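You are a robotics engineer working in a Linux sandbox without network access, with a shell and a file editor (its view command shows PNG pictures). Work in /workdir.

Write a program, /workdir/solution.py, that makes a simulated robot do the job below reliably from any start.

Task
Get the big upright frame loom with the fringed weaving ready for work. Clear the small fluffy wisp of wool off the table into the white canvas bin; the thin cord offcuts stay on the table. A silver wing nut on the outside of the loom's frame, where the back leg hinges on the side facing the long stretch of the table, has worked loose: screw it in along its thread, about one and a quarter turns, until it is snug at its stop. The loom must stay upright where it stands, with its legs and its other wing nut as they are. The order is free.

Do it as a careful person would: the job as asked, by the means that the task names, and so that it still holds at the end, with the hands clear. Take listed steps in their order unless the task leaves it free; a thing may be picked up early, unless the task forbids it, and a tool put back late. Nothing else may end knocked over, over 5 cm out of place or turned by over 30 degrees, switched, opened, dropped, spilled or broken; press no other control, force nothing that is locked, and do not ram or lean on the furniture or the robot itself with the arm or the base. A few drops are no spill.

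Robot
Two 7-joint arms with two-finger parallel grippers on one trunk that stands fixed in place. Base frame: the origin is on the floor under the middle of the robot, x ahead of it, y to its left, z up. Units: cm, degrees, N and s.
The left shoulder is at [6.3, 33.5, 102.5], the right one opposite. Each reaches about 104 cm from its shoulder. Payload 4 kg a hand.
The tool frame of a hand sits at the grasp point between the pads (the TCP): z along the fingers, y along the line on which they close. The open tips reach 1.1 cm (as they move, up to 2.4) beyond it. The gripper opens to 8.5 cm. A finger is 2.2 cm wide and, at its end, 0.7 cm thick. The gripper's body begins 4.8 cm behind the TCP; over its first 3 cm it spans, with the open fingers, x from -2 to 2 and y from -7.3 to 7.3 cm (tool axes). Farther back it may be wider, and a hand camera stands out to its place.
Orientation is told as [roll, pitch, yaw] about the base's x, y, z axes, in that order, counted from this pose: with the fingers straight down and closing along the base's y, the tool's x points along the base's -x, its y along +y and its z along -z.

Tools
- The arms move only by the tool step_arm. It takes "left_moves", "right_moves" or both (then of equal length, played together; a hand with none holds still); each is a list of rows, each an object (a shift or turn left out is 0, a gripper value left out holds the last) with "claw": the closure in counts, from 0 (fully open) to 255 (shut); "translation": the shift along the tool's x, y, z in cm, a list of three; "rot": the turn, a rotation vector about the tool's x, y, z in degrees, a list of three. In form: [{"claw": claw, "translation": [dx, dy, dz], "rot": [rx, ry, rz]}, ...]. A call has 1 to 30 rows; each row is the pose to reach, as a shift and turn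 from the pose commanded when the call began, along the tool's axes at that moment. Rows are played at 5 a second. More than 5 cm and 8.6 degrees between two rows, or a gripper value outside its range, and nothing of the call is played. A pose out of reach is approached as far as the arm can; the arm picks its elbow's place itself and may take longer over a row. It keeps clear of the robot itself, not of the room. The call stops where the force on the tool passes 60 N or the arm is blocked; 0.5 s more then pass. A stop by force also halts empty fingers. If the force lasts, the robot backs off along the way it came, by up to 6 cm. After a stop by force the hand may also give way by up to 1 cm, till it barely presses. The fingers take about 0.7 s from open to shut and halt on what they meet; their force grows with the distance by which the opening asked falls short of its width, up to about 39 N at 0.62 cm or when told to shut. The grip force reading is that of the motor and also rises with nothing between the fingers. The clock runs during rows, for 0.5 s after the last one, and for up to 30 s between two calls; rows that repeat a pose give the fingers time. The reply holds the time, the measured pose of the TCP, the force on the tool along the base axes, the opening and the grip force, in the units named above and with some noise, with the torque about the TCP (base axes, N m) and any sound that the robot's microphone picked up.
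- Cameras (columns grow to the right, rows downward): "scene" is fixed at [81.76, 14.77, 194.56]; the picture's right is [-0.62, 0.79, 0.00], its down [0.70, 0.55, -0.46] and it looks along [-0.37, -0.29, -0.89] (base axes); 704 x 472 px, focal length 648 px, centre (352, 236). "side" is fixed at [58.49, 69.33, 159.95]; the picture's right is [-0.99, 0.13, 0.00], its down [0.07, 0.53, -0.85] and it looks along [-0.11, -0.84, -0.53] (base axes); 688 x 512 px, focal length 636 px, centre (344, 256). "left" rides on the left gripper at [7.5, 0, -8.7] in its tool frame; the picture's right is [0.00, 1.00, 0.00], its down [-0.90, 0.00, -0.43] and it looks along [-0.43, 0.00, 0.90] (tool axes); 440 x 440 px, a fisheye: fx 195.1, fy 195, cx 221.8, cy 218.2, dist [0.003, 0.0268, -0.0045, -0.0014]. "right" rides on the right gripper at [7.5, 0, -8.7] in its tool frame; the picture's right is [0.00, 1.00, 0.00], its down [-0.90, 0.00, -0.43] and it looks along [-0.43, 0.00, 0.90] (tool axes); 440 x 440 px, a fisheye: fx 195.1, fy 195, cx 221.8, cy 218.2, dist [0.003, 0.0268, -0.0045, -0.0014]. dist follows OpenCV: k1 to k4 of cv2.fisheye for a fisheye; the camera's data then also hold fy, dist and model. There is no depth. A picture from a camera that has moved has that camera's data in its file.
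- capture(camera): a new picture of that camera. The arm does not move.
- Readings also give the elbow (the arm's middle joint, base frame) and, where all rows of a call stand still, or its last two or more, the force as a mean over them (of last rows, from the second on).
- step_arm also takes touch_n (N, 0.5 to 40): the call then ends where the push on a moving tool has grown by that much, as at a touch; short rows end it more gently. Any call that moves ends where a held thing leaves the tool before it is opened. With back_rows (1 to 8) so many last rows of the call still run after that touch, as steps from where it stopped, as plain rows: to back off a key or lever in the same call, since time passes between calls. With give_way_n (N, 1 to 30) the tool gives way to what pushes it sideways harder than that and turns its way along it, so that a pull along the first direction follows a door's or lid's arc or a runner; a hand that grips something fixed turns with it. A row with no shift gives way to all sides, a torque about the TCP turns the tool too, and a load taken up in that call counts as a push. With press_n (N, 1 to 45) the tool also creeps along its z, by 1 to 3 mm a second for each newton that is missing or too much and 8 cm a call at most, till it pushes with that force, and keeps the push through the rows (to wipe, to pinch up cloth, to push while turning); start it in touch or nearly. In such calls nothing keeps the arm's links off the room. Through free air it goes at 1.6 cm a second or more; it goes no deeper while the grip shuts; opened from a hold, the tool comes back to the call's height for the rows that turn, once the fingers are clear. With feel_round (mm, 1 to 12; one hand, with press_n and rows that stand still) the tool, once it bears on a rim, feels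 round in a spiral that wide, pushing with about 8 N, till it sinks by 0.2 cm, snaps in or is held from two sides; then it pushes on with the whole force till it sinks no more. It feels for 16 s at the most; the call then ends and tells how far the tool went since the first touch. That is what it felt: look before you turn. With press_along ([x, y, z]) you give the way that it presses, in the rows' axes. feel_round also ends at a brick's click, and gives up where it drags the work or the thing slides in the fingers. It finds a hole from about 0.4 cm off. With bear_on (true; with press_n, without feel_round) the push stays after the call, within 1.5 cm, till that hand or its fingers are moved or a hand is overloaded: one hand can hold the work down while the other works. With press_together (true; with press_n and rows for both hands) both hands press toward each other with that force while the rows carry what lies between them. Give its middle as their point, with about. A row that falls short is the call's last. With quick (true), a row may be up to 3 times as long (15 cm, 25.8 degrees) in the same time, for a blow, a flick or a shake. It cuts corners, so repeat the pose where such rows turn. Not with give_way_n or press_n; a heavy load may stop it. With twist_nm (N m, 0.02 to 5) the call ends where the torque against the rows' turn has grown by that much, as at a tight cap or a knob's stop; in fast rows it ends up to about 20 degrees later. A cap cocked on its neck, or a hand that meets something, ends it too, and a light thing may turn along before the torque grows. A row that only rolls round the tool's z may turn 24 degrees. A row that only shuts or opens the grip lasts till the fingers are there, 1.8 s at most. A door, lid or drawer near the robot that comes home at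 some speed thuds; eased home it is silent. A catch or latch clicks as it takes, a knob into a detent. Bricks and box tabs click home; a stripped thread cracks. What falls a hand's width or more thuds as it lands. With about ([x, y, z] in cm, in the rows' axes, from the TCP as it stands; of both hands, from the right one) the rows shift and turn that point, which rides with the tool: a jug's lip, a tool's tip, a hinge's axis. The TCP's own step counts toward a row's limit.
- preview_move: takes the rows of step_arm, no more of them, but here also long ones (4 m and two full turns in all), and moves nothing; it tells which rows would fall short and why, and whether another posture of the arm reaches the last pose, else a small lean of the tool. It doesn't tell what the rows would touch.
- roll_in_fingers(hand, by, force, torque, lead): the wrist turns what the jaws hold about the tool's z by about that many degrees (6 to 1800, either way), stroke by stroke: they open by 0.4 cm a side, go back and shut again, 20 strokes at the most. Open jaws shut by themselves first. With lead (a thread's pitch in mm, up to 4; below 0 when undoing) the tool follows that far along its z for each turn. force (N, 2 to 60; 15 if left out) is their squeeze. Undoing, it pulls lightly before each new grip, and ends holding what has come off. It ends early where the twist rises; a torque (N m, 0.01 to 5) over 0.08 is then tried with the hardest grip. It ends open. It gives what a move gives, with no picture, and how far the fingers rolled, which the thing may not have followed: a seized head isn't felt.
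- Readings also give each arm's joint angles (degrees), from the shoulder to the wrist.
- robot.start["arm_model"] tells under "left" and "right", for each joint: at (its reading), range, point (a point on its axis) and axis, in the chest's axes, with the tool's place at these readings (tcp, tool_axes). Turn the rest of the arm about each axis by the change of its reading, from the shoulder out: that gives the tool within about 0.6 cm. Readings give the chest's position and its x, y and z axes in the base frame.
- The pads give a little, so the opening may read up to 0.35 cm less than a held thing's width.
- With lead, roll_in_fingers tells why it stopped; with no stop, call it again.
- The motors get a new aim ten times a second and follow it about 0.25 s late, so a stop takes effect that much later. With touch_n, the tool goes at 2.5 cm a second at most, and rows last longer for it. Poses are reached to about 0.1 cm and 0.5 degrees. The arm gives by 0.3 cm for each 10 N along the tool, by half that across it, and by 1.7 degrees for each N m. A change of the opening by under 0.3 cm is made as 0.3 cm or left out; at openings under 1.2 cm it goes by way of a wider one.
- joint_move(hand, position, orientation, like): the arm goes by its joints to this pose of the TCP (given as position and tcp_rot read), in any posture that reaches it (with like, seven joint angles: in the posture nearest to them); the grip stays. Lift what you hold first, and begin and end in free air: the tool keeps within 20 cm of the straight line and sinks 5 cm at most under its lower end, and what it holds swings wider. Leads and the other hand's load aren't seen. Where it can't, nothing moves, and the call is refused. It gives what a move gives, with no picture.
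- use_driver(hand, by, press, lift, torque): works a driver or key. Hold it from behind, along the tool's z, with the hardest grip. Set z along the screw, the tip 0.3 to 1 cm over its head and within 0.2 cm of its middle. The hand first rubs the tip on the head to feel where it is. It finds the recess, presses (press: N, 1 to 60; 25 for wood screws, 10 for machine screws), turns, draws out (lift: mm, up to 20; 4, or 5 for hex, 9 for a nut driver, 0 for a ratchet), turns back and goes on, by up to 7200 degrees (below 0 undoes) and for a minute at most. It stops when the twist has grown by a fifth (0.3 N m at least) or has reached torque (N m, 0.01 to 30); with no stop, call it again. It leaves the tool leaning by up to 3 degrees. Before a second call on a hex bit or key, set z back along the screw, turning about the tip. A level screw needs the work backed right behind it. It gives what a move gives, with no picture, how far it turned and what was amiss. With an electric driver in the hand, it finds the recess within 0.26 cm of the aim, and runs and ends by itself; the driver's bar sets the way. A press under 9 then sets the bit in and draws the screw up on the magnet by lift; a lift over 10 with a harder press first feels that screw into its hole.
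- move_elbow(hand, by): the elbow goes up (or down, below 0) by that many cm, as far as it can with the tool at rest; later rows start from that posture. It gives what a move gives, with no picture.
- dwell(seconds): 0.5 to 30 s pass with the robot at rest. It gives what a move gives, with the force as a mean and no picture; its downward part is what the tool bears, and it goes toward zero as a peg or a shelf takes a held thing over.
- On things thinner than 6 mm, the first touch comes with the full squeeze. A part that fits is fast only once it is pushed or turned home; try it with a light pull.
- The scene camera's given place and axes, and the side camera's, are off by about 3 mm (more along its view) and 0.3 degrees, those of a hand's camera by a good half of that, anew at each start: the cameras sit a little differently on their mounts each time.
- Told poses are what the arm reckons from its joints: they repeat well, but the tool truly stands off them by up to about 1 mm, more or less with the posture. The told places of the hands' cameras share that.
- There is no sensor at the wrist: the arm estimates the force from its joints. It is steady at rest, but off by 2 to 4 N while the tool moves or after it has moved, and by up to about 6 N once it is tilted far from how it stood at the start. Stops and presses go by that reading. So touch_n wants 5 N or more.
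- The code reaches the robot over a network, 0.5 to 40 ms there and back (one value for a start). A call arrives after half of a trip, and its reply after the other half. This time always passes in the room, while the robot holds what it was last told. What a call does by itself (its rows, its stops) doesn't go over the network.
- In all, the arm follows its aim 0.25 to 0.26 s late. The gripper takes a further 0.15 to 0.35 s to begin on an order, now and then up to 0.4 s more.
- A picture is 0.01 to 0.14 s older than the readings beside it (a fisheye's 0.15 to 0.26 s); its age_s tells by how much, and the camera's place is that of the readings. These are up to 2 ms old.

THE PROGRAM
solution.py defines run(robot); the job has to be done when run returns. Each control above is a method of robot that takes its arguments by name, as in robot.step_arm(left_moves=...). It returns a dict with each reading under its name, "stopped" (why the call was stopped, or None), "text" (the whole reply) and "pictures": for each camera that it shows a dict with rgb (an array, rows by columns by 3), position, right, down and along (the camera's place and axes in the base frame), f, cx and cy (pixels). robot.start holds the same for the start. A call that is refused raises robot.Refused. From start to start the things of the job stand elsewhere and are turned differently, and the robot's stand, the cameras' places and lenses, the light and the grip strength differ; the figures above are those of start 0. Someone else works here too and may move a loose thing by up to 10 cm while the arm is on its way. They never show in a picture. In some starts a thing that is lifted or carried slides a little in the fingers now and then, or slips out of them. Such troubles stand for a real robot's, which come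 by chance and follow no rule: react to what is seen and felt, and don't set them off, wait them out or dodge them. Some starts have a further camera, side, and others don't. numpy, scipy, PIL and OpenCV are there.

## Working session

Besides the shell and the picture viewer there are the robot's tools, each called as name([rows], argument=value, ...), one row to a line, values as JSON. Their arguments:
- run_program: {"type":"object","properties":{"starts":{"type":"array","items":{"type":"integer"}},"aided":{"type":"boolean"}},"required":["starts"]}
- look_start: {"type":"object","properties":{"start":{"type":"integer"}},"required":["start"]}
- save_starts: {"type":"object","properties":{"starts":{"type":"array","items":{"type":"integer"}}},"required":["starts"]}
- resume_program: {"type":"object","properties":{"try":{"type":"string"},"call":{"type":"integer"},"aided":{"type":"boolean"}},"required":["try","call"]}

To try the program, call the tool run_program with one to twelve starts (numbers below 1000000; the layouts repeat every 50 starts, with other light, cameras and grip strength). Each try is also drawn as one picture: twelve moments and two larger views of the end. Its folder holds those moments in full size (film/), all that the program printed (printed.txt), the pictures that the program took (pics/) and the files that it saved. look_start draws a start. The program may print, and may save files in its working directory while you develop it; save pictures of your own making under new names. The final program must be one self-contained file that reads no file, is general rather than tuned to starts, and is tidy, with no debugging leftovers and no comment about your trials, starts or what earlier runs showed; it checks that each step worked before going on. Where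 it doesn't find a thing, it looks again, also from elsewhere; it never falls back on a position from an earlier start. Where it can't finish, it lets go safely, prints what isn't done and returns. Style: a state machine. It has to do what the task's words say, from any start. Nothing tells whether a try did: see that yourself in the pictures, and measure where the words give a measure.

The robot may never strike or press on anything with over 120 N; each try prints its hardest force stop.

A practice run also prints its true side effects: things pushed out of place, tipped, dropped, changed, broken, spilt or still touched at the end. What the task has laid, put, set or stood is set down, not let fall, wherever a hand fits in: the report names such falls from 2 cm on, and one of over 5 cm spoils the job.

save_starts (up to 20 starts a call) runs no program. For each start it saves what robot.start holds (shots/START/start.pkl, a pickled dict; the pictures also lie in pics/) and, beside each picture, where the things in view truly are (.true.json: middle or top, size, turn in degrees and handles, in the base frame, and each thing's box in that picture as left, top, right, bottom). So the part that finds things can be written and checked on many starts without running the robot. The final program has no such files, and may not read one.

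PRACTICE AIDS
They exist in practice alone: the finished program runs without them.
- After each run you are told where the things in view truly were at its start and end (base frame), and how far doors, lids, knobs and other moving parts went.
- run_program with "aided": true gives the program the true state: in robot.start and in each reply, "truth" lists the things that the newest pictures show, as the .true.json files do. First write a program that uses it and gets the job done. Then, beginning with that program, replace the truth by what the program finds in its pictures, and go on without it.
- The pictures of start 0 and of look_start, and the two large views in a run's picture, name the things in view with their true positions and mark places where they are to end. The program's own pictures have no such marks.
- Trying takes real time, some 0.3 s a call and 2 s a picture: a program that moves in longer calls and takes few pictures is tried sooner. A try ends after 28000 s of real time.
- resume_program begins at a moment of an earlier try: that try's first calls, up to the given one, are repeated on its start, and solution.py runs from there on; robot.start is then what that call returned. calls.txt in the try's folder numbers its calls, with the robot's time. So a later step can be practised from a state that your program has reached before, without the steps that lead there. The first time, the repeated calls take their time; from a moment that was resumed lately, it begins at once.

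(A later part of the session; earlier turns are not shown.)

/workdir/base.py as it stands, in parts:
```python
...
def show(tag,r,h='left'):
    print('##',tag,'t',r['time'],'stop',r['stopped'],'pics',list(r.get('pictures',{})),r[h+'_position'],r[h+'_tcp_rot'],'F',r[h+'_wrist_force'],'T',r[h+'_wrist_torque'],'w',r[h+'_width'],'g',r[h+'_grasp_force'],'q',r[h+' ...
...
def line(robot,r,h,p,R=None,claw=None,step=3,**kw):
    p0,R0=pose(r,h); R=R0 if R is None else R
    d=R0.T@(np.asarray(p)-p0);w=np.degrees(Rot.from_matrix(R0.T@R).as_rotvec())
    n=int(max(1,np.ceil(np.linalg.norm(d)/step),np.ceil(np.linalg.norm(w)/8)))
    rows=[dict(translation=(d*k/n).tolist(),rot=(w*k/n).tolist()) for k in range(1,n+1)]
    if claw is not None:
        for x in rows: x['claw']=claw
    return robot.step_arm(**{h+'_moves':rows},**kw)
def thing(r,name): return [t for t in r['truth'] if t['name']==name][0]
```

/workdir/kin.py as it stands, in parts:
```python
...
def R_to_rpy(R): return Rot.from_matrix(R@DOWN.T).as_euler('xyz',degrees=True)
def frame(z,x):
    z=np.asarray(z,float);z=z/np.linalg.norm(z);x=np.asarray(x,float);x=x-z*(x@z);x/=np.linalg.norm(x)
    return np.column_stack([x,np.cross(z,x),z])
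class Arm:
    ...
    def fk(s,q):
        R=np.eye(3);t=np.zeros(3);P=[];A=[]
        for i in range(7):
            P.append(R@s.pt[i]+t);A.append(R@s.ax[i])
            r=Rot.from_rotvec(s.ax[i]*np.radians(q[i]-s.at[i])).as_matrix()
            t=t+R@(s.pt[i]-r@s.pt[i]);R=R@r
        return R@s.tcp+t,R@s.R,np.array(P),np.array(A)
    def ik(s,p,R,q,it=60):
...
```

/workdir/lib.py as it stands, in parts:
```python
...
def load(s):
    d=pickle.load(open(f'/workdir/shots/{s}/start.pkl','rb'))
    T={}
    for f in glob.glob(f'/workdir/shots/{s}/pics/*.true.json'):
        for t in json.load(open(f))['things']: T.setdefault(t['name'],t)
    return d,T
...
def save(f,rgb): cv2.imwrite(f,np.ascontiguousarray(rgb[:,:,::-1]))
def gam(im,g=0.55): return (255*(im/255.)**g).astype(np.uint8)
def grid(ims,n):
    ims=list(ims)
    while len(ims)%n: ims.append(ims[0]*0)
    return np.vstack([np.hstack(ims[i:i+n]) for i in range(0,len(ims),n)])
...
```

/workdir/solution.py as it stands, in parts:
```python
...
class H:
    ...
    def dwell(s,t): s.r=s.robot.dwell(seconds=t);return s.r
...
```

```bash
cd /workdir; cat runs/010_start1/solution.py | sed -n 50,400p; cat wire.py
```

```text
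    for t in r['truth']:
        if 'wing nut' in t['name'] or 'leg' in t['name']: o.append((t['now'],t['centre']))
        if 'frame loom' in t['name']: o.append((t['centre'],t['yaw'],t['tilt']))
    return o
def sh(tag,r): print(tag,r['time'],(r['stopped'] or '')[:12],nut(r),'p',r['left_position'],'F',r['left_wrist_force'],'T',r['left_wrist_torque'][1],'w',r['left_width'],'g',r['left_grasp_force'],'q7',r['left_joint angles'][6],file=LOG,flush=True)
R0=frame((0,-1,0),(0,0,1))
def at(a): return R0@Rot.from_rotvec([0,0,np.radians(a)]).as_matrix()
def roll(robot,deg,step=8,**kw):
    n=int(np.ceil(abs(deg)/step))
    return robot.step_arm(left_moves=[dict(rot=[0,0,deg*k/n]) for k in range(1,n+1)],**kw)
def arc(n,s):
    a=np.radians(s/2);b=np.radians(24)
    return n+41.4*np.array([np.sin(a)-np.sin(b),0,np.cos(a)-np.cos(b)])
class H:
    def __init__(s,robot,r,p,a): s.robot,s.r,s.p,s.a=robot,r,np.array(p,float),a
    def go(s,p=None,a=None,claw=None,step=.5,rstep=8,**kw):
        p=s.p if p is None else np.array(p,float);a=s.a if a is None else a
        d=at(s.a).T@(p-s.p);n=int(max(1,np.ceil(np.linalg.norm(d)/step),np.ceil(abs(a-s.a)/rstep)))
        rows=[dict(translation=(d*k/n).tolist(),rot=[0,0,(a-s.a)*k/n]) for k in range(1,n+1)]
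        if claw is not None:
            for x in rows: x['claw']=claw
        s.r=s.robot.step_arm(left_moves=rows,**kw);s.p,s.a=p,a
        if s.r['stopped']:
            s.p,R=pose(s.r,'left');s.a=a+np.degrees(Rot.from_matrix(at(a).T@R).as_rotvec()[2])
        return s.r
    def claw(s,c): s.r=s.robot.step_arm(left_moves=[dict(claw=c)]);return s.r
    def dwell(s,t): s.r=s.robot.dwell(seconds=t);return s.r
    def nut(s): return thing(s.r,'left wing nut')
    def grip(s,lo=-170,y=2.75):
        t=s.nut();p=np.array(t['pivot'])
        a=24+450-t['now']+(thing(s.r,'left loom leg')['now']-48)/2
        a=(a+133-lo)%180+lo-133
        s.go(s.p*[1,0,1]+[0,p[1]+5,0],claw=190);s.go(p+[0,5,0],step=2)
        s.go(a=a,rstep=20);s.go(p+[0,y,0],step=.7);s.claw(255);sh('shut',s.r)
def begin(robot):
    r=robot.start
    n=np.array(thing(r,'left wing nut')['pivot'])
    r=robot.joint_move(hand='left',position=(n+[0,8,0]).tolist(),orientation=R_to_rpy(at(-156)).tolist(),like=[4,48,-28,84,-90,59,-23])
    robot.capture(camera='left');r=robot.dwell(seconds=.5)
    return n,H(robot,r,n+[0,8,0],-156)
U=np.array([np.sin(np.radians(24)),0,np.cos(np.radians(24))]);N=np.array([-U[2],0,U[0]])
def run(robot):
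    r=robot.start;Y=np.array([0,2.7,0])
    v={36.99:0,36.51:1}[r['left_position'][0]]
    if v==0:
        n,h=begin(robot)
        for s in (45,46.5,47.5):
            h.grip();h.go(arc(n,s-2.5)+Y+[0,0,.1],step=.3);sh('up',h.r);h.go(arc(n,s)+Y-[0,0,.05],step=.1);h.dwell(1);sh('at',h.r)
            h.claw(160);h.dwell(1);sh('open',h.r)
        return
    n=np.array(thing(r,'left wing nut')['pivot'])
    R=frame(-N,U);b=n+U*10+[0,-44.2,0]+N*1.8
    a=Arm(r,'right');q,e=a.ik(b+N*10,R,a.at,200);print(q,e)
    r=robot.joint_move(hand='right',position=(b+N*10).tolist(),orientation=R_to_rpy(R).tolist(),like=q.tolist());show('jm',r,'right')
    robot.capture(camera='right')
    r=line(robot,r,'right',b+N*4,R,claw=180);r=robot.dwell(seconds=.5);robot.capture(camera='right')
    rr=r
    n,h=begin(robot)
    r=line(robot,rr,'right',b+N*.7,R,step=.4);show('in',r,'right');sh('in',r);robot.capture(camera='right')
    r=robot.step_arm(right_moves=[dict(claw=255)]);show('shut',r,'right');sh('hold',r);robot.capture(camera='right')
    h.dwell(.5)
    for k in range(2):
        h.grip();h.go(a=h.a+185);sh('turn',h.r);h.claw(160);h.dwell(1);sh('open',h.r)
    h.grip();h.go(a=h.a+60);sh('turn',h.r)
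    for j in range(12):
        h.go(a=h.a+8,rstep=4);sh('turn8',h.r)
        if h.nut()['now']<0.3: break
    for j in range(2): h.go(a=h.a+5,rstep=2.5);sh('over5',h.r)
    h.go(a=h.a-12,rstep=4);sh('ease',h.r)
    h.claw(160);h.dwell(1);sh('open',h.r);h.go(h.p+[0,4,0]);sh('out',h.r)
    r=robot.step_arm(right_moves=[dict(claw=180)]);sh('right open',r)
    r=line(robot,r,'right',b+N*6,R);r=robot.dwell(seconds=3);sh('right out',r)
from lib import *
t=np.linspace(0,2*np.pi,80)
def circ(x,y,z,r): return np.stack([x+r*np.cos(t),y+r*np.sin(t),z+0*t],-1)
def rect(x0,x1,y0,y1,z): 
    c=np.array([[x0,y0,z],[x1,y0,z],[x1,y1,z],[x0,y1,z],[x0,y0,z]],float);return np.vstack([np.linspace(c[i],c[i+1],10) for i in range(4)])
W=[circ(30,40.5,101,18.5),circ(30,40.5,88,19),circ(30,40.5,75,16),rect(13,49,-63,-15,98),rect(18,44,-57,-21,75),circ(27.3,10.1,81,6),
   np.array([[27,21,90],[27,21,104],[29,27,111],[37,29,111],[39,24,101]]),rect(-15.15,6.55,19.05,45.15,98),np.array([[50,-60,75],[50,60,75]]),np.array([[50,0,75],[50,0,130]])]
ims=[]
for s in (3,21,11,32,13,9):
    d,T=load(s);n=np.array(T['left wing nut']['pivot'])*[1,1,0];c=d['pictures']['side']
    im=gam(c['rgb'],.55).copy()
    for w in W: cv2.polylines(im,[(project(c,w+n)*8).astype(np.int32)],False,(0,255,255),1,cv2.LINE_AA,3)
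    ims.append(im[:512,:660]);print(c['position']-n)
save('/tmp/a.png',grid(ims,3))
```

```bash
cd /workdir; cat base.py; cat > /tmp/v.py <<'E'
import sys;sys.path.insert(0,'/workdir')
from lib import *
ims=[]
for s in (0,5,11,29):
    d,T=load(s);c=d['pictures']['scene'];im=gam(c['rgb'],.6);print(s,im.shape,c['position'],c['f'],list(d['pictures']))
    o=np.zeros((520,760,3),np.uint8);h,w=im.shape[:2];o[:min(h,520),:min(w,760)]=im[:520,:760];ims.append(o)
save('/tmp/a.png',grid(ims,2))
d,T=load(0)
for k,v in T.items(): print(k,v)
print({k:v for k,v in d['pictures']['scene'].items() if k!='rgb'})
E
python3 /tmp/v.py
```

```text
import pickle,time
def show(tag,r,h='left'):
    print('##',tag,'t',r['time'],'stop',r['stopped'],'pics',list(r.get('pictures',{})),r[h+'_position'],r[h+'_tcp_rot'],'F',r[h+'_wrist_force'],'T',r[h+'_wrist_torque'],'w',r[h+'_width'],'g',r[h+'_grasp_force'],'q',r[h+'_joint angles'])
def pose(r,h): return np.array(r[h+'_position']),rpy_to_R(r[h+'_tcp_rot'])
def line(robot,r,h,p,R=None,claw=None,step=3,**kw):
    p0,R0=pose(r,h); R=R0 if R is None else R
    d=R0.T@(np.asarray(p)-p0);w=np.degrees(Rot.from_matrix(R0.T@R).as_rotvec())
    n=int(max(1,np.ceil(np.linalg.norm(d)/step),np.ceil(np.linalg.norm(w)/8)))
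    rows=[dict(translation=(d*k/n).tolist(),rot=(w*k/n).tolist()) for k in range(1,n+1)]
    if claw is not None:
        for x in rows: x['claw']=claw
    return robot.step_arm(**{h+'_moves':rows},**kw)
def thing(r,name): return [t for t in r['truth'] if t['name']==name][0]
0 (472, 704, 3) [ 81.76  14.77 194.56] 648.4 ['scene', 'right', 'left', 'side']
5 (472, 704, 3) [ 81.24  14.19 197.83] 579.1 ['scene', 'right', 'left', 'side']
11 (472, 704, 3) [ 69.1   -2.19 195.92] 648.4 ['scene', 'right', 'left', 'side']
29 (472, 704, 3) [ 50.01  21.6  188.98] 629.3 ['scene', 'right', 'left', 'side']
wisp of wool {'name': 'wisp of wool', 'centre': [82.5, -30.6, 76.1], 'size': [7.6, 3.8, 2.3], 'yaw': 70.0, 'tilt': 0, 'foot_top_z': [75.0, 77.3], 'box': [141, 340, 176, 371]}
left wing nut {'name': 'left wing nut', 'centre': [56.4, -23.8, 112.8], 'handles': [[56.4, -23.3, 112.8]], 'moves': 'turns', 'axis': [0.0, 1.0, 0.0], 'pivot': [56.4, -24.3, 112.8], 'now': 450.0, 'shut_open': [0.0, 450.0], 'box': [276, 193, 285, 209]}
chunky yarn ball {'name': 'chunky yarn ball', 'centre': [52.2, 0.2, 91.8], 'size': [6.6, 6.3, 5.4], 'yaw': -90.0, 'tilt': 0, 'foot_top_z': [89.1, 94.5], 'box': [302, 375, 346, 416]}
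frame loom {'name': 'frame loom', 'centre': [51.8, -47.5, 102.8], 'size': [45.0, 28.6, 55.6], 'yaw': -90.0, 'tilt': 0, 'foot_top_z': [75.0, 130.6], 'box': [209, 24, 380, 339]}
canvas storage bin {'name': 'canvas storage bin', 'centre': [52.1, 7.8, 86.5], 'size': [26.1, 21.7, 23.0], 'yaw': -90.0, 'tilt': 0, 'foot_top_z': [75.0, 98.0], 'box': [253, 348, 417, 512]}
coil of white roving {'name': 'coil of white roving', 'centre': [51.6, 4.8, 82.5], 'size': [15.0, 14.6, 13.2], 'yaw': -90.0, 'tilt': 0, 'foot_top_z': [75.9, 89.1], 'box': [283, 407, 378, 483]}
left loom leg {'name': 'left loom leg', 'centre': [64.0, -24.9, 95.0], 'moves': 'turns', 'axis': [0.0, -1.0, 0.0], 'pivot': [56.4, -24.9, 112.8], 'now': 48.0, 'shut_open': [0.0, 80.0], 'box': [203, 183, 290, 379]}
cotton warp spool {'name': 'cotton warp spool', 'centre': [42.6, -12.3, 82.5], 'size': [8.1, 8.1, 15.0], 'yaw': -90.0, 'tilt': 0, 'foot_top_z': [75.0, 90.0], 'box': [348, 334, 397, 389]}
cotton fringe cord {'name': 'cotton fringe cord', 'centre': [37.2, -33.1, 80.8], 'corners': [[39.9, -33.3, 86.6], [39.9, -33.3, 86.6], [34.1, -33.5, 75.5], [34.1, -33.5, 75.5]], 'top_z': 86.6}
{'position': array([ 81.76,  14.77, 194.56]), 'right': array([-0.6155,  0.7881,  0.    ]), 'down': array([ 0.6979,  0.545 , -0.4646]), 'along': array([-0.3661, -0.2859, -0.8855]), 'f': 648.4, 'cx': 352.0, 'cy': 236.0, 'age_s': 0.077}
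```

View /tmp/a.png

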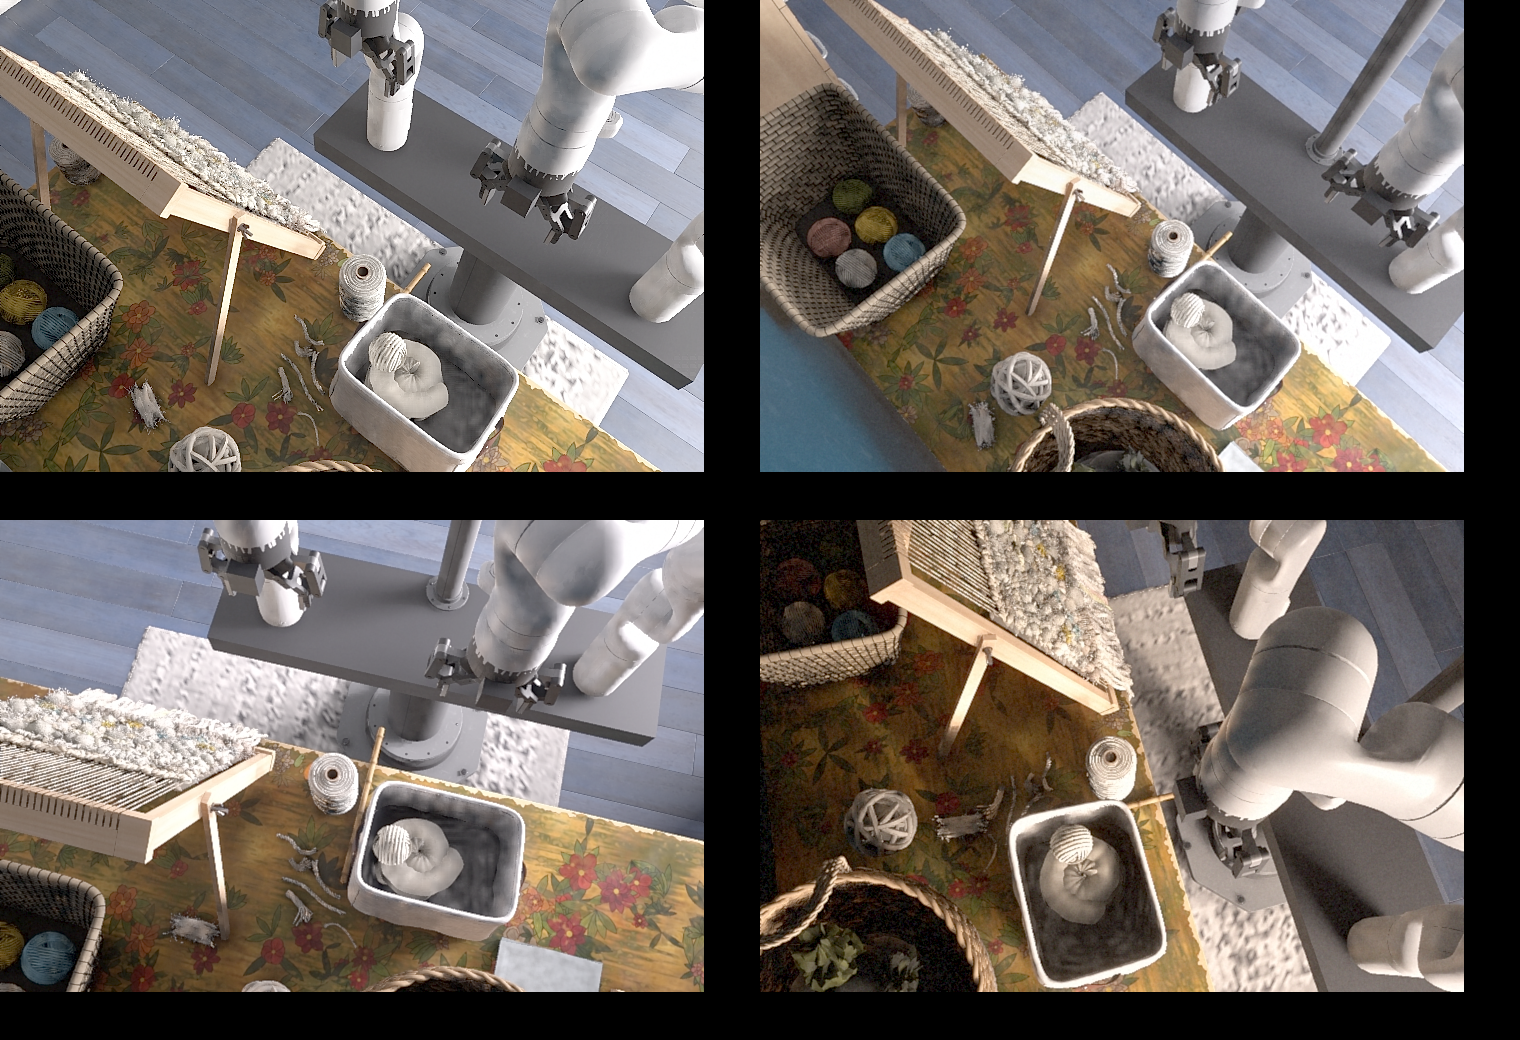

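```bash
cd /workdir; cat > /tmp/v.py <<'E'
import sys;sys.path.insert(0,'/workdir')
from lib import *
from kin import *
np.set_printoptions(precision=2,suppress=True,linewidth=160)
d,T=load(0)
for h in('left','right'):
    m=d['arm_model'][h];print(h,m['range']);a=Arm(d,h);print(a.at);print(a.pt);p,R,P,A=a.fk(np.zeros(7));print('zero',p,P,A,R)
for s in range(40):
    d,T=load(s);n=np.array(T['left wing nut']['pivot']);w=T['wisp of wool'];c=np.array(w['centre'])
    print(s,n[:2],(c-n)[:2],c[:2],w['yaw'],w['size'],'dL %.0f dR %.0f'%(np.hypot(c[0]-6.3,c[1]-33.5),np.hypot(c[0]-6.3,c[1]+33.5)))
E
python3 /tmp/v.py; grep -n "jm" runs/010_start1/printed.txt | head -3; head -3 runs/010_start1/printed.txt
```

```text
left [[-175.0, 175.0], [-126.0, 126.0], [-175.0, 175.0], [2.0, 145.0], [-175.0, 175.0], [-117.0, 117.0], [-175.0, 175.0]]
[ 30.69  15.98 -14.61  52.67   4.39 111.77 136.88]
[[  6.02  33.02  89.63]
 [  6.29  33.48 102.47]
 [ 11.6   31.07 122.7 ]
 [ 16.13  27.67 142.97]
 [ 29.79  13.97 150.75]
 [ 36.95   7.22 154.68]
 [ 36.96   7.23 137.93]]
zero [  6.02  32.89 206.94] [[  6.02  33.02  89.63]
 [  6.01  33.55 102.47]
 [  6.02  34.19 123.51]
 [  6.01  33.56 144.55]
 [  6.01  32.92 165.39]
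 [  6.01  32.9  175.99]
 [  6.02  32.88 192.74]] [[ 0.  0. -1.]
 [ 0.  1.  0.]
 [-0. -0.  1.]
 [ 0.  1.  0.]
 [-0. -0.  1.]
 [ 0.  1.  0.]
 [ 0.  0.  1.]] [[-1. -0.  0.]
 [ 0. -1.  0.]
 [ 0.  0.  1.]]
right [[-175.0, 175.0], [-126.0, 126.0], [-175.0, 175.0], [2.0, 145.0], [-175.0, 175.0], [-117.0, 117.0], [-175.0, 175.0]]
[ 99.69 -12.51  56.82  76.23  11.14 110.34 140.28]
[[  6.   -32.98  89.63]
 [  6.53 -32.89 102.47]
 [  7.93 -37.27 123.01]
 [  8.26 -41.31 143.66]
 [ 22.89 -28.4  151.02]
 [ 30.54 -22.07 154.7 ]
 [ 30.53 -22.05 137.96]]
zero [  5.99 -32.85 206.93] [[  6.   -32.98  89.63]
 [  6.   -33.52 102.47]
 [  6.01 -34.16 123.51]
 [  6.   -33.52 144.54]
 [  6.   -32.89 165.39]
 [  6.   -32.87 175.98]
 [  5.99 -32.85 192.72]] [[ 0.  0.  1.]
 [ 0.  1.  0.]
 [-0.  0. -1.]
 [ 0.  1.  0.]
 [-0.  0. -1.]
 [ 0.  1.  0.]
 [ 0. -0. -1.]] [[-1. -0. -0.]
 [ 0. -1.  0.]
 [-0.  0.  1.]]
0 [ 56.4 -24.3] [26.1 -6.3] [ 82.5 -30.6] 70.0 [7.6, 3.8, 2.3] dL 100 dR 76
1 [ 51.4 -19.3] [20. -8.] [ 71.4 -27.3] 49.0 [7.6, 3.8, 2.3] dL 89 dR 65
2 [ 56.4 -19.3] [21.4 -3.7] [ 77.8 -23. ] -5.0 [7.6, 3.8, 2.3] dL 91 dR 72
3 [ 56.4 -19.3] [16.7  4.9] [ 73.1 -14.4] 81.0 [7.6, 3.8, 2.3] dL 82 dR 69
4 [ 61.4 -14.3] [27.3 -3.4] [ 88.7 -17.7] 100.0 [7.6, 3.8, 2.3] dL 97 dR 84
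5 [ 56.4 -19.3] [37.8 10.1] [94.2 -9.2] -120.0 [7.6, 3.8, 2.3] dL 98 dR 91
6 [ 61.4 -19.3] [13.2 10.9] [74.6 -8.4] -85.0 [7.6, 3.8, 2.3] dL 80 dR 73
7 [ 56.4 -19.3] [23.4 -1.6] [ 79.8 -20.9] 91.0 [7.6, 3.8, 2.3] dL 91 dR 75
8 [ 61.4 -19.3] [21.4 -4.1] [ 82.8 -23.4] -80.0 [7.6, 3.8, 2.3] dL 95 dR 77
9 [ 56.4 -19.3] [26.1 -3.7] [ 82.5 -23. ] -27.0 [7.6, 3.8, 2.3] dL 95 dR 77
10 [ 56.4 -14.3] [25.2 -5.7] [ 81.6 -20. ] -179.0 [7.6, 3.8, 2.3] dL 92 dR 77
11 [ 56.4 -24.3] [16.3 -6.3] [ 72.7 -30.6] -92.0 [7.6, 3.8, 2.3] dL 92 dR 66
12 [ 56.4 -14.3] [17.4 -5.8] [ 73.8 -20.1] -165.0 [7.6, 3.8, 2.3] dL 86 dR 69
13 [ 51.4 -14.3] [14.6 10.5] [66.  -3.8] -63.0 [7.6, 3.8, 2.3] dL 70 dR 67
14 [ 56.4 -19.3] [23.7 -4.5] [ 80.1 -23.8] -36.0 [7.6, 3.8, 2.3] dL 93 dR 74
15 [ 51.4 -19.3] [18.7 -7.6] [ 70.1 -26.9] -146.0 [7.6, 3.8, 2.3] dL 88 dR 64
16 [ 56.4 -19.3] [27.2 -6.5] [ 83.6 -25.8] -108.0 [7.6, 3.8, 2.3] dL 97 dR 78
17 [ 61.4 -24.3] [20.7 -1.6] [ 82.1 -25.9] 143.0 [7.6, 3.8, 2.3] dL 96 dR 76
18 [ 56.4 -19.3] [19.7 -4.9] [ 76.1 -24.2] 135.0 [7.6, 3.8, 2.3] dL 91 dR 70
19 [ 61.4 -14.3] [16.6 -8.9] [ 78.  -23.2] 7.0 [7.6, 3.8, 2.3] dL 91 dR 72
20 [ 61.4 -14.3] [13.7  5.7] [75.1 -8.6] -87.0 [7.6, 3.8, 2.3] dL 81 dR 73
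21 [ 56.4 -24.3] [38.5  7.9] [ 94.9 -16.4] 42.0 [7.6, 3.8, 2.3] dL 102 dR 90
22 [ 56.4 -14.3] [28.5 -2.5] [ 84.9 -16.8] -158.0 [7.6, 3.8, 2.3] dL 93 dR 80
23 [ 61.4 -19.3] [38.7  8.1] [100.1 -11.2] -147.0 [7.6, 3.8, 2.3] dL 104 dR 96
24 [ 56.4 -19.3] [27.4 -7.4] [ 83.8 -26.7] 101.0 [7.6, 3.8, 2.3] dL 98 dR 78
25 [ 56.4 -19.3] [24.7 -4.7] [ 81.1 -24. ] -142.0 [7.6, 3.8, 2.3] dL 94 dR 75
26 [ 56.4 -19.3] [14.7 -9. ] [ 71.1 -28.3] 104.0 [7.6, 3.8, 2.3] dL 90 dR 65
27 [ 51.4 -14.3] [18.2 -9.8] [ 69.6 -24.1] -158.0 [7.6, 3.8, 2.3] dL 86 dR 64
28 [ 56.4 -14.3] [22.2 -4. ] [ 78.6 -18.3] -166.0 [7.6, 3.8, 2.3] dL 89 dR 74
29 [ 56.4 -19.3] [14.4 13.5] [70.8 -5.8] 174.0 [7.6, 3.8, 2.3] dL 76 dR 70
30 [ 56.4 -14.3] [25.9 -1.3] [ 82.3 -15.6] -3.0 [7.6, 3.8, 2.3] dL 90 dR 78
31 [ 61.4 -24.3] [18.6 -6.5] [ 80.  -30.8] 148.0 [7.6, 3.8, 2.3] dL 98 dR 74
32 [ 61.4 -14.3] [19.9 -3.6] [ 81.3 -17.9] -124.0 [7.6, 3.8, 2.3] dL 91 dR 77
33 [ 61.4 -19.3] [ 21.5 -10.3] [ 82.9 -29.6] 7.0 [7.6, 3.8, 2.3] dL 99 dR 77
34 [ 61.4 -24.3] [21.4 -4.9] [ 82.8 -29.2] 83.0 [7.6, 3.8, 2.3] dL 99 dR 77
35 [ 56.4 -14.3] [16.1  7. ] [72.5 -7.3] 133.0 [7.6, 3.8, 2.3] dL 78 dR 71
36 [ 51.4 -24.3] [31.7 -2. ] [ 83.1 -26.3] -49.0 [7.6, 3.8, 2.3] dL 97 dR 77
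37 [ 51.4 -14.3] [28.8 -3.8] [ 80.2 -18.1] 113.0 [7.6, 3.8, 2.3] dL 90 dR 75
38 [ 51.4 -19.3] [21.5 -7.7] [ 72.9 -27. ] 85.0 [7.6, 3.8, 2.3] dL 90 dR 67
39 [ 61.4 -14.3] [16.3 12.9] [77.7 -1.4] -55.0 [7.6, 3.8, 2.3] dL 79 dR 78
3:## jm t 4.3 stop None pics [] [44.67, -63.55, 126.79] [0.0, 66.0, -179.9] F [0.8, 0.6, -0.7] T [0.29, -0.08, -0.41] w 8.53 g 0.0 q [-24.6, 0.8, 48.2, 99.0, -68.5, 70.7, 92.2]
[-12.09807674   0.54237978  60.841208    99.35763976 -68.30670128
  70.68831851  92.16348944] 0.0062213591918746265
## jm t 4.3 stop None pics [] [44.67, -63.55, 126.79] [0.0, 66.0, -179.9] F [0.8, 0.6, -0.7] T [0.29, -0.08, -0.41] w 8.53 g 0.0 q [-24.6, 0.8, 48.2, 99.0, -68.5, 70.7, 92.2]
```

```bash
cd /workdir; cat > /tmp/e.py <<'E'
import warnings;warnings.simplefilter('ignore')
def W(r): 
    t=thing(r,'wisp of wool');return t['centre'],t['yaw'],t['tilt'],t['size']
def run(robot):
    r=robot.start;h='left';a=Arm(r,h)
    def Rw(yaw,t=12):
        x=np.array([np.cos(np.radians(yaw)),np.sin(np.radians(yaw)),0]);z=np.array([0,0,-1.])
        return frame(z,x)
    first=True
    for off in (0,90,45,65):
        c,yaw,_,_=W(r);c=np.array(c)
        best=None
        for f in (0,180):
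            R=Rw(yaw+off+f);q,e=a.ik(c+[0,0,14],R,r[h+'_joint angles'],200)
            if best is None or abs(q[6])<best[0]: best=(abs(q[6]),R,q,e)
        _,R,q,e=best;print('ik',q.round(),e)
        if first:
            r=robot.joint_move(hand=h,position=(c+[0,0,35]).tolist(),orientation=R_to_rpy(R).tolist(),like=q.tolist());first=False
        r=line(robot,r,h,c+[0,0,10],R,claw=0);robot.dwell(seconds=.5);robot.capture(camera=h)
        r=line(robot,r,h,[c[0],c[1],77.7],R,step=1.5);show('down',r)
        r=robot.step_arm(left_moves=[dict(claw=255)]);show('shut',r);r=robot.dwell(seconds=.5);print(W(robot.capture(camera=h)))
        r=line(robot,r,h,[c[0],c[1],85],R,step=1.5);show('up',r);r=robot.dwell(seconds=.5);print(W(robot.capture(camera=h)))
        r=line(robot,r,h,[c[0],c[1],77.8],R,step=1.5)
        r=robot.step_arm(left_moves=[dict(claw=0)])
        r=line(robot,r,h,[c[0],c[1],87],R,step=3);rr=robot.dwell(seconds=.5);r['truth']=robot.capture(camera=h)['truth'];print('left',W(r))
E
cat kin.py base.py /tmp/e.py > solution.py
```

```text
(no output)
```

run_program(starts=[13], aided=true)

```text
start 13: the program crashed; ended at 0 s after 1 calls; force stops 0; side effects: none; picture: runs/011_start13/film.png
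truly, at the start (base frame, cm): wisp of wool middle [66.0, -3.8, 76.1], turned -63.0 degrees; left wing nut middle [51.4, -13.8, 112.8], turned to 450.0 degrees (shut 0.0, open 450.0); chunky yarn ball middle [47.2, 10.2, 91.8], turned -90.0 degrees; frame loom middle [46.8, -37.5, 102.8], turned -90.0 degrees; left loom leg middle [59.0, -14.9, 95.0], turned to 48.0 degrees (shut 0.0, open 80.0); canvas storage bin middle [47.1, 17.8, 86.5], turned -90.0 degrees; coil of white roving middle [46.6, 14.8, 82.5], turned -90.0 degrees; cotton warp spool middle [37.6, -2.3, 82.5], turned -90.0 degrees; cotton fringe cord middle [32.2, -23.1, 80.8]; cotton fringe cord middle [32.3, -24.0, 81.0]; cotton fringe cord middle [32.0, -21.3, 80.3]; cotton fringe cord middle [31.8, -19.3, 79.8]; cotton fringe cord middle [32.1, -26.1, 80.9]
truly, at the end (base frame, cm): wisp of wool middle [66.0, -3.8, 76.1], turned -63.0 degrees; left wing nut middle [51.4, -13.8, 112.8], turned to 450.0 degrees (shut 0.0, open 450.0); chunky yarn ball middle [47.2, 10.2, 91.8], turned -90.0 degrees; frame loom middle [46.8, -37.5, 102.8], turned -90.0 degrees; left loom leg middle [59.0, -14.9, 95.0], turned to 48.0 degrees (shut 0.0, open 80.0); canvas storage bin middle [47.1, 17.8, 86.5], turned -90.0 degrees; coil of white roving middle [46.6, 14.8, 82.5], turned -90.0 degrees; cotton warp spool middle [37.6, -2.3, 82.5], turned -90.0 degrees; cotton fringe cord middle [32.2, -23.1, 80.8]; cotton fringe cord middle [32.3, -24.0, 81.0]; cotton fringe cord middle [32.0, -21.3, 80.3]; cotton fringe cord middle [31.8, -19.3, 79.8]; cotton fringe cord middle [32.1, -26.1, 80.9]
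truly, parts that move: left wing nut turns from 0 (shut) to 450 (open) degrees: 450 at the start, 450 to 450 on the way, 450 at the end; left loom leg turns from 0 (shut) to 80 (open) degrees: 48 at the start, 48 to 48 on the way, 48 at the end
ik [ 34.  68.  17.  17. -15.  96.  34.] 0.004915410724235806
Traceback (most recent call last):
  File "solution.py", line 63, in run
    r=robot.joint_move(hand=h,position=(c+[0,0,35]).tolist(),orientation=R_to_rpy(R).tolist(),like=q.tolist());first=False
Refused: it found no way there; nothing moved
```

```bash
cd /workdir; python3 - <<'E'
s=open('/tmp/e.py').read()
s=s.replace("r=robot.joint_move(hand=h,position=(c+[0,0,35]).tolist(),orientation=R_to_rpy(R).tolist(),like=q.tolist());first=False","r=line(robot,r,h,[58,3,112],R);r=line(robot,r,h,[62,0,98],R);first=False")
open('/tmp/e.py','w').write(s)
E
cat kin.py base.py /tmp/e.py > solution.py
```

```text
(no output)
```

run_program(starts=[13], aided=true)

```text
start 13: the program ran to its end; ended at 70 s after 62 calls; force stops 0; side effects: none; picture: runs/012_start13/film.png
truly, at the start (base frame, cm): wisp of wool middle [66.0, -3.8, 76.1], turned -63.0 degrees; left wing nut middle [51.4, -13.8, 112.8], turned to 450.0 degrees (shut 0.0, open 450.0); chunky yarn ball middle [47.2, 10.2, 91.8], turned -90.0 degrees; frame loom middle [46.8, -37.5, 102.8], turned -90.0 degrees; left loom leg middle [59.0, -14.9, 95.0], turned to 48.0 degrees (shut 0.0, open 80.0); canvas storage bin middle [47.1, 17.8, 86.5], turned -90.0 degrees; coil of white roving middle [46.6, 14.8, 82.5], turned -90.0 degrees; cotton warp spool middle [37.6, -2.3, 82.5], turned -90.0 degrees; cotton fringe cord middle [32.2, -23.1, 80.8]; cotton fringe cord middle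 [32.3, -24.0, 81.0]; cotton fringe cord middle [32.0, -21.3, 80.3]; cotton fringe cord middle [31.8, -19.3, 79.8]; cotton fringe cord middle [32.1, -26.1, 80.9]
truly, at the end (base frame, cm): wisp of wool middle [64.9, -2.7, 76.1], turned -25.0 degrees; left wing nut middle [51.4, -13.8, 112.8], turned to 450.0 degrees (shut 0.0, open 450.0); cord offcut middle [58.7, -3.6, 75.5]; cord offcut middle [56.8, -1.5, 75.3]; cord offcut middle [61.8, 5.2, 75.1]; ball of cotton rope middle [78.5, -3.9, 80.7], turned -90.0 degrees; cord offcut middle [54.1, -0.2, 75.4]; left loom leg middle [59.0, -14.9, 95.0], turned to 48.0 degrees (shut 0.0, open 80.0); cord offcut middle [52.1, -5.4, 75.4]; cord offcut middle [48.8, -6.7, 75.4]; chunky yarn ball middle [47.2, 10.2, 91.8], turned -90.0 degrees; coil of white roving middle [46.6, 14.8, 82.5], turned -90.0 degrees; canvas storage bin middle [47.1, 17.8, 86.5], turned -90.0 degrees; cotton warp spool middle [37.6, -2.3, 82.5], turned -90.0 degrees; bundle of black silk middle [74.7, 22.9, 96.4], turned -110.0 degrees; bamboo cane middle [38.0, 3.3, 75.6], turned -90.0 degrees
truly, parts that move: left wing nut turns from 0 (shut) to 450 (open) degrees: 450 at the start, 450 to 450 on the way, 450 at the end; left loom leg turns from 0 (shut) to 80 (open) degrees: 48 at the start, 48 to 48 on the way, 48 at the end
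 [] [65.98, -3.7, 77.68] [-0.2, -0.1, -153.2] F [-0.4, 1.0, 2.5] T [-0.17, -0.02, 0.03] w 8.5 g 0.1 q [37.2, 71.7, 24.1, 33.0, -23.2, 78.1, -50.8]
## shut t 29.0 stop None pics [] [66.17, -3.85, 78.67] [0.0, 0.3, -153.1] F [-1.4, 2.2, 10.3] T [-0.3, -0.1, 0.09] w 0.0 g 34.9 q [37.2, 71.3, 24.2, 32.0, -23.0, 79.1, -51.3]
([66.2, -4.0, 75.9], -63.0, 0, [7.6, 3.8, 2.3])
## up t 31.1 stop stopped in row 4 (left hand): the held thing left the tool; the commanded pose is now the measured one pics [] [65.92, -3.73, 81.91] [-0.4, 0.2, -153.1] F [-1.1, 0.3, 1.6] T [-0.08, -0.11, -0.14] w 0.0 g 36.8 q [36.9, 69.4, 24.3, 30.0, -22.4, 83.1, -51.9]
([66.1, -3.9, 76.1], -63.0, 0, [7.6, 3.8, 2.3])
left ([65.7, -3.1, 76.1], -63.0, 0, [7.6, 3.8, 2.3])
ik [ 34.  66.  18.  23. -17.  93.  -9.] 0.005308802797384607
## down t 42.9 stop None pics [] [65.69, -3.07, 77.63] [0.1, -0.4, 162.2] F [0.8, 0.3, 0.6] T [-0.06, 0.07, 0.03] w 8.5 g 0.0 q [35.2, 70.3, 16.3, 35.3, -16.0, 76.1, -7.7]
## shut t 44.4 stop stopped in row 1 (left hand): the held thing left the tool; the commanded pose is now the measured one pics [] [65.67, -3.07, 77.66] [0.1, -0.4, 162.2] F [-0.2, -0.3, 0.6] T [-0.04, -0.08, -0.02] w 3.71 g 2.3 q [35.2, 70.2, 16.3, 35.5, -16.0, 76.0, -7.7]
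([65.0, -2.8, 76.2], -19.0, 0, [7.6, 3.8, 2.3])
## up t 47.0 stop None pics [] [65.72, -3.08, 85.03] [0.1, -0.4, 162.2] F [0.6, -0.5, 0.3] T [0.05, 0.05, 0.04] w 1.71 g 45.2 q [34.5, 66.7, 16.3, 29.4, -15.1, 85.2, -8.8]
([65.0, -2.8, 83.5], -19.0, 0, [7.6, 3.8, 2.3])
left ([65.0, -2.8, 76.1], -19.0, 0, [7.6, 3.8, 2.3])
ik [ 36.  63.  24.  28. -21.  90. -71.] 0.0093386206271753
## down t 58.5 stop None pics [] [64.99, -2.8, 77.65] [-0.1, 0.1, -134.3] F [-1.4, 1.0, 2.0] T [-0.17, -0.16, 0.11] w 8.5 g 0.0 q [38.3, 68.8, 24.4, 40.2, -23.5, 74.3, -68.0]
## shut t 60.8 stop stopped in row 1 (left hand): the held thing left the tool; the commanded pose is now the measured one pics [] [65.34, -2.86, 78.98] [0.2, 0.4, -133.8] F [-0.4, 0.5, 1.8] T [-0.09, 0.08, 0.05] w 0.0 g 34.7 q [38.1, 68.3, 24.6, 38.8, -23.2, 75.6, -68.8]
([65.5, -3.2, 76.0], -25.0, 0, [7.6, 3.8, 2.3])
## up t 62.8 stop stopped in row 3 (left hand): the held thing left the tool; the commanded pose is now the measured one pics [] [65.15, -2.84, 82.76] [0.4, 0.5, -133.8] F [1.1, 1.0, 2.0] T [-0.12, 0.1, -0.05] w 0.0 g 32.9 q [38.1, 65.6, 24.8, 37.8, -22.5, 79.1, -69.2]
([65.5, -3.2, 76.1], -25.0, 0, [7.6, 3.8, 2.3])
left ([64.9, -2.7, 76.1], -25.0, 0, [7.6, 3.8, 2.3])
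```

```bash
cd /workdir; cut -c1-260 runs/012_start13/printed.txt | head -12; ls runs/012_start13/pics; python3 - <<'E'
import sys,glob;sys.path.insert(0,'/workdir')
from lib import *
fs=sorted(glob.glob('runs/012_start13/pics/*left.png'))
ims=[]
for f in fs[1:13]:
    im=cv2.imread(f)[:,:,::-1];ims.append(cv2.resize(gam(im[140:340,120:320],.6),None,fx=1.8,fy=1.8,interpolation=cv2.INTER_CUBIC))
save('/tmp/a.png',grid(ims,4))
E
```

```text
ik [ 34.  68.  17.  17. -15.  96.  34.] 0.004915410724235806
## down t 9.5 stop None pics [] [65.99, -3.83, 77.66] [-0.1, 0.1, 117.0] F [0.0, 1.8, 0.6] T [-0.3, 0.02, 0.17] w 8.5 g 0.1 q [34.7, 70.9, 13.1, 33.3, -12.7, 76.4, 35.6]
## shut t 11.9 stop None pics [] [66.04, -3.82, 77.62] [-0.1, 0.1, 117.0] F [0.5, 1.0, -0.1] T [-0.29, -0.04, -0.01] w 1.71 g 44.3 q [34.6, 71.1, 13.0, 33.0, -12.6, 76.5, 35.6]
([66.1, -3.9, 76.2], -63.0, 0, [7.6, 3.8, 2.3])
## up t 14.5 stop None pics [] [66.01, -3.81, 85.03] [-0.1, 0.1, 117.1] F [-0.6, 0.2, 1.2] T [-0.05, -0.15, 0.06] w 1.71 g 44.4 q [34.0, 67.8, 12.8, 26.7, -11.9, 86.0, 34.7]
([66.0, -3.8, 83.6], -63.0, 0, [7.6, 3.8, 2.3])
left ([66.0, -3.8, 76.1], -63.0, 0, [7.6, 3.8, 2.3])
ik [ 35.  68.  24.  17. -22.  96. -55.] 0.0057288831055633755
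## down t 26.7 stop None pics [] [65.98, -3.7, 77.68] [-0.2, -0.1, -153.2] F [-0.4, 1.0, 2.5] T [-0.17, -0.02, 0.03] w 8.5 g 0.1 q [37.2, 71.7, 24.1, 33.0, -23.2, 78.1, -50.8]
## shut t 29.0 stop None pics [] [66.17, -3.85, 78.67] [0.0, 0.3, -153.1] F [-1.4, 2.2, 10.3] T [-0.3, -0.1, 0.09] w 0.0 g 34.9 q [37.2, 71.3, 24.2, 32.0, -23.0, 79.1, -51.3]
([66.2, -4.0, 75.9], -63.0, 0, [7.6, 3.8, 2.3])
## up t 31.1 stop stopped in row 4 (left hand): the held thing left the tool; the commanded pose is now the measured one pics [] [65.92, -3.73, 81.91] [-0.4, 0.2, -153.1] F [-1.1, 0.3, 1.6] T [-0.08, -0.11, -0.14] w 0.0 g 36.8 q [36.9, 69.4, 24.3, 30.0, -22.4,
000_left.json
000_left.png
000_right.json
000_right.png
000_scene.json
000_scene.png
000_side.json
000_side.png
006_left.json
006_left.png
011_left.json
011_left.png
014_left.json
014_left.png
020_left.json
020_left.png
024_left.json
024_left.png
029_left.json
029_left.png
032_left.json
032_left.png
038_left.json
038_left.png
041_left.json
041_left.png
046_left.json
046_left.png
050_left.json
050_left.png
056_left.json
056_left.png
059_left.json
059_left.png
064_left.json
064_left.png
068_left.json
068_left.png
074_left.json
074_left.png
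```

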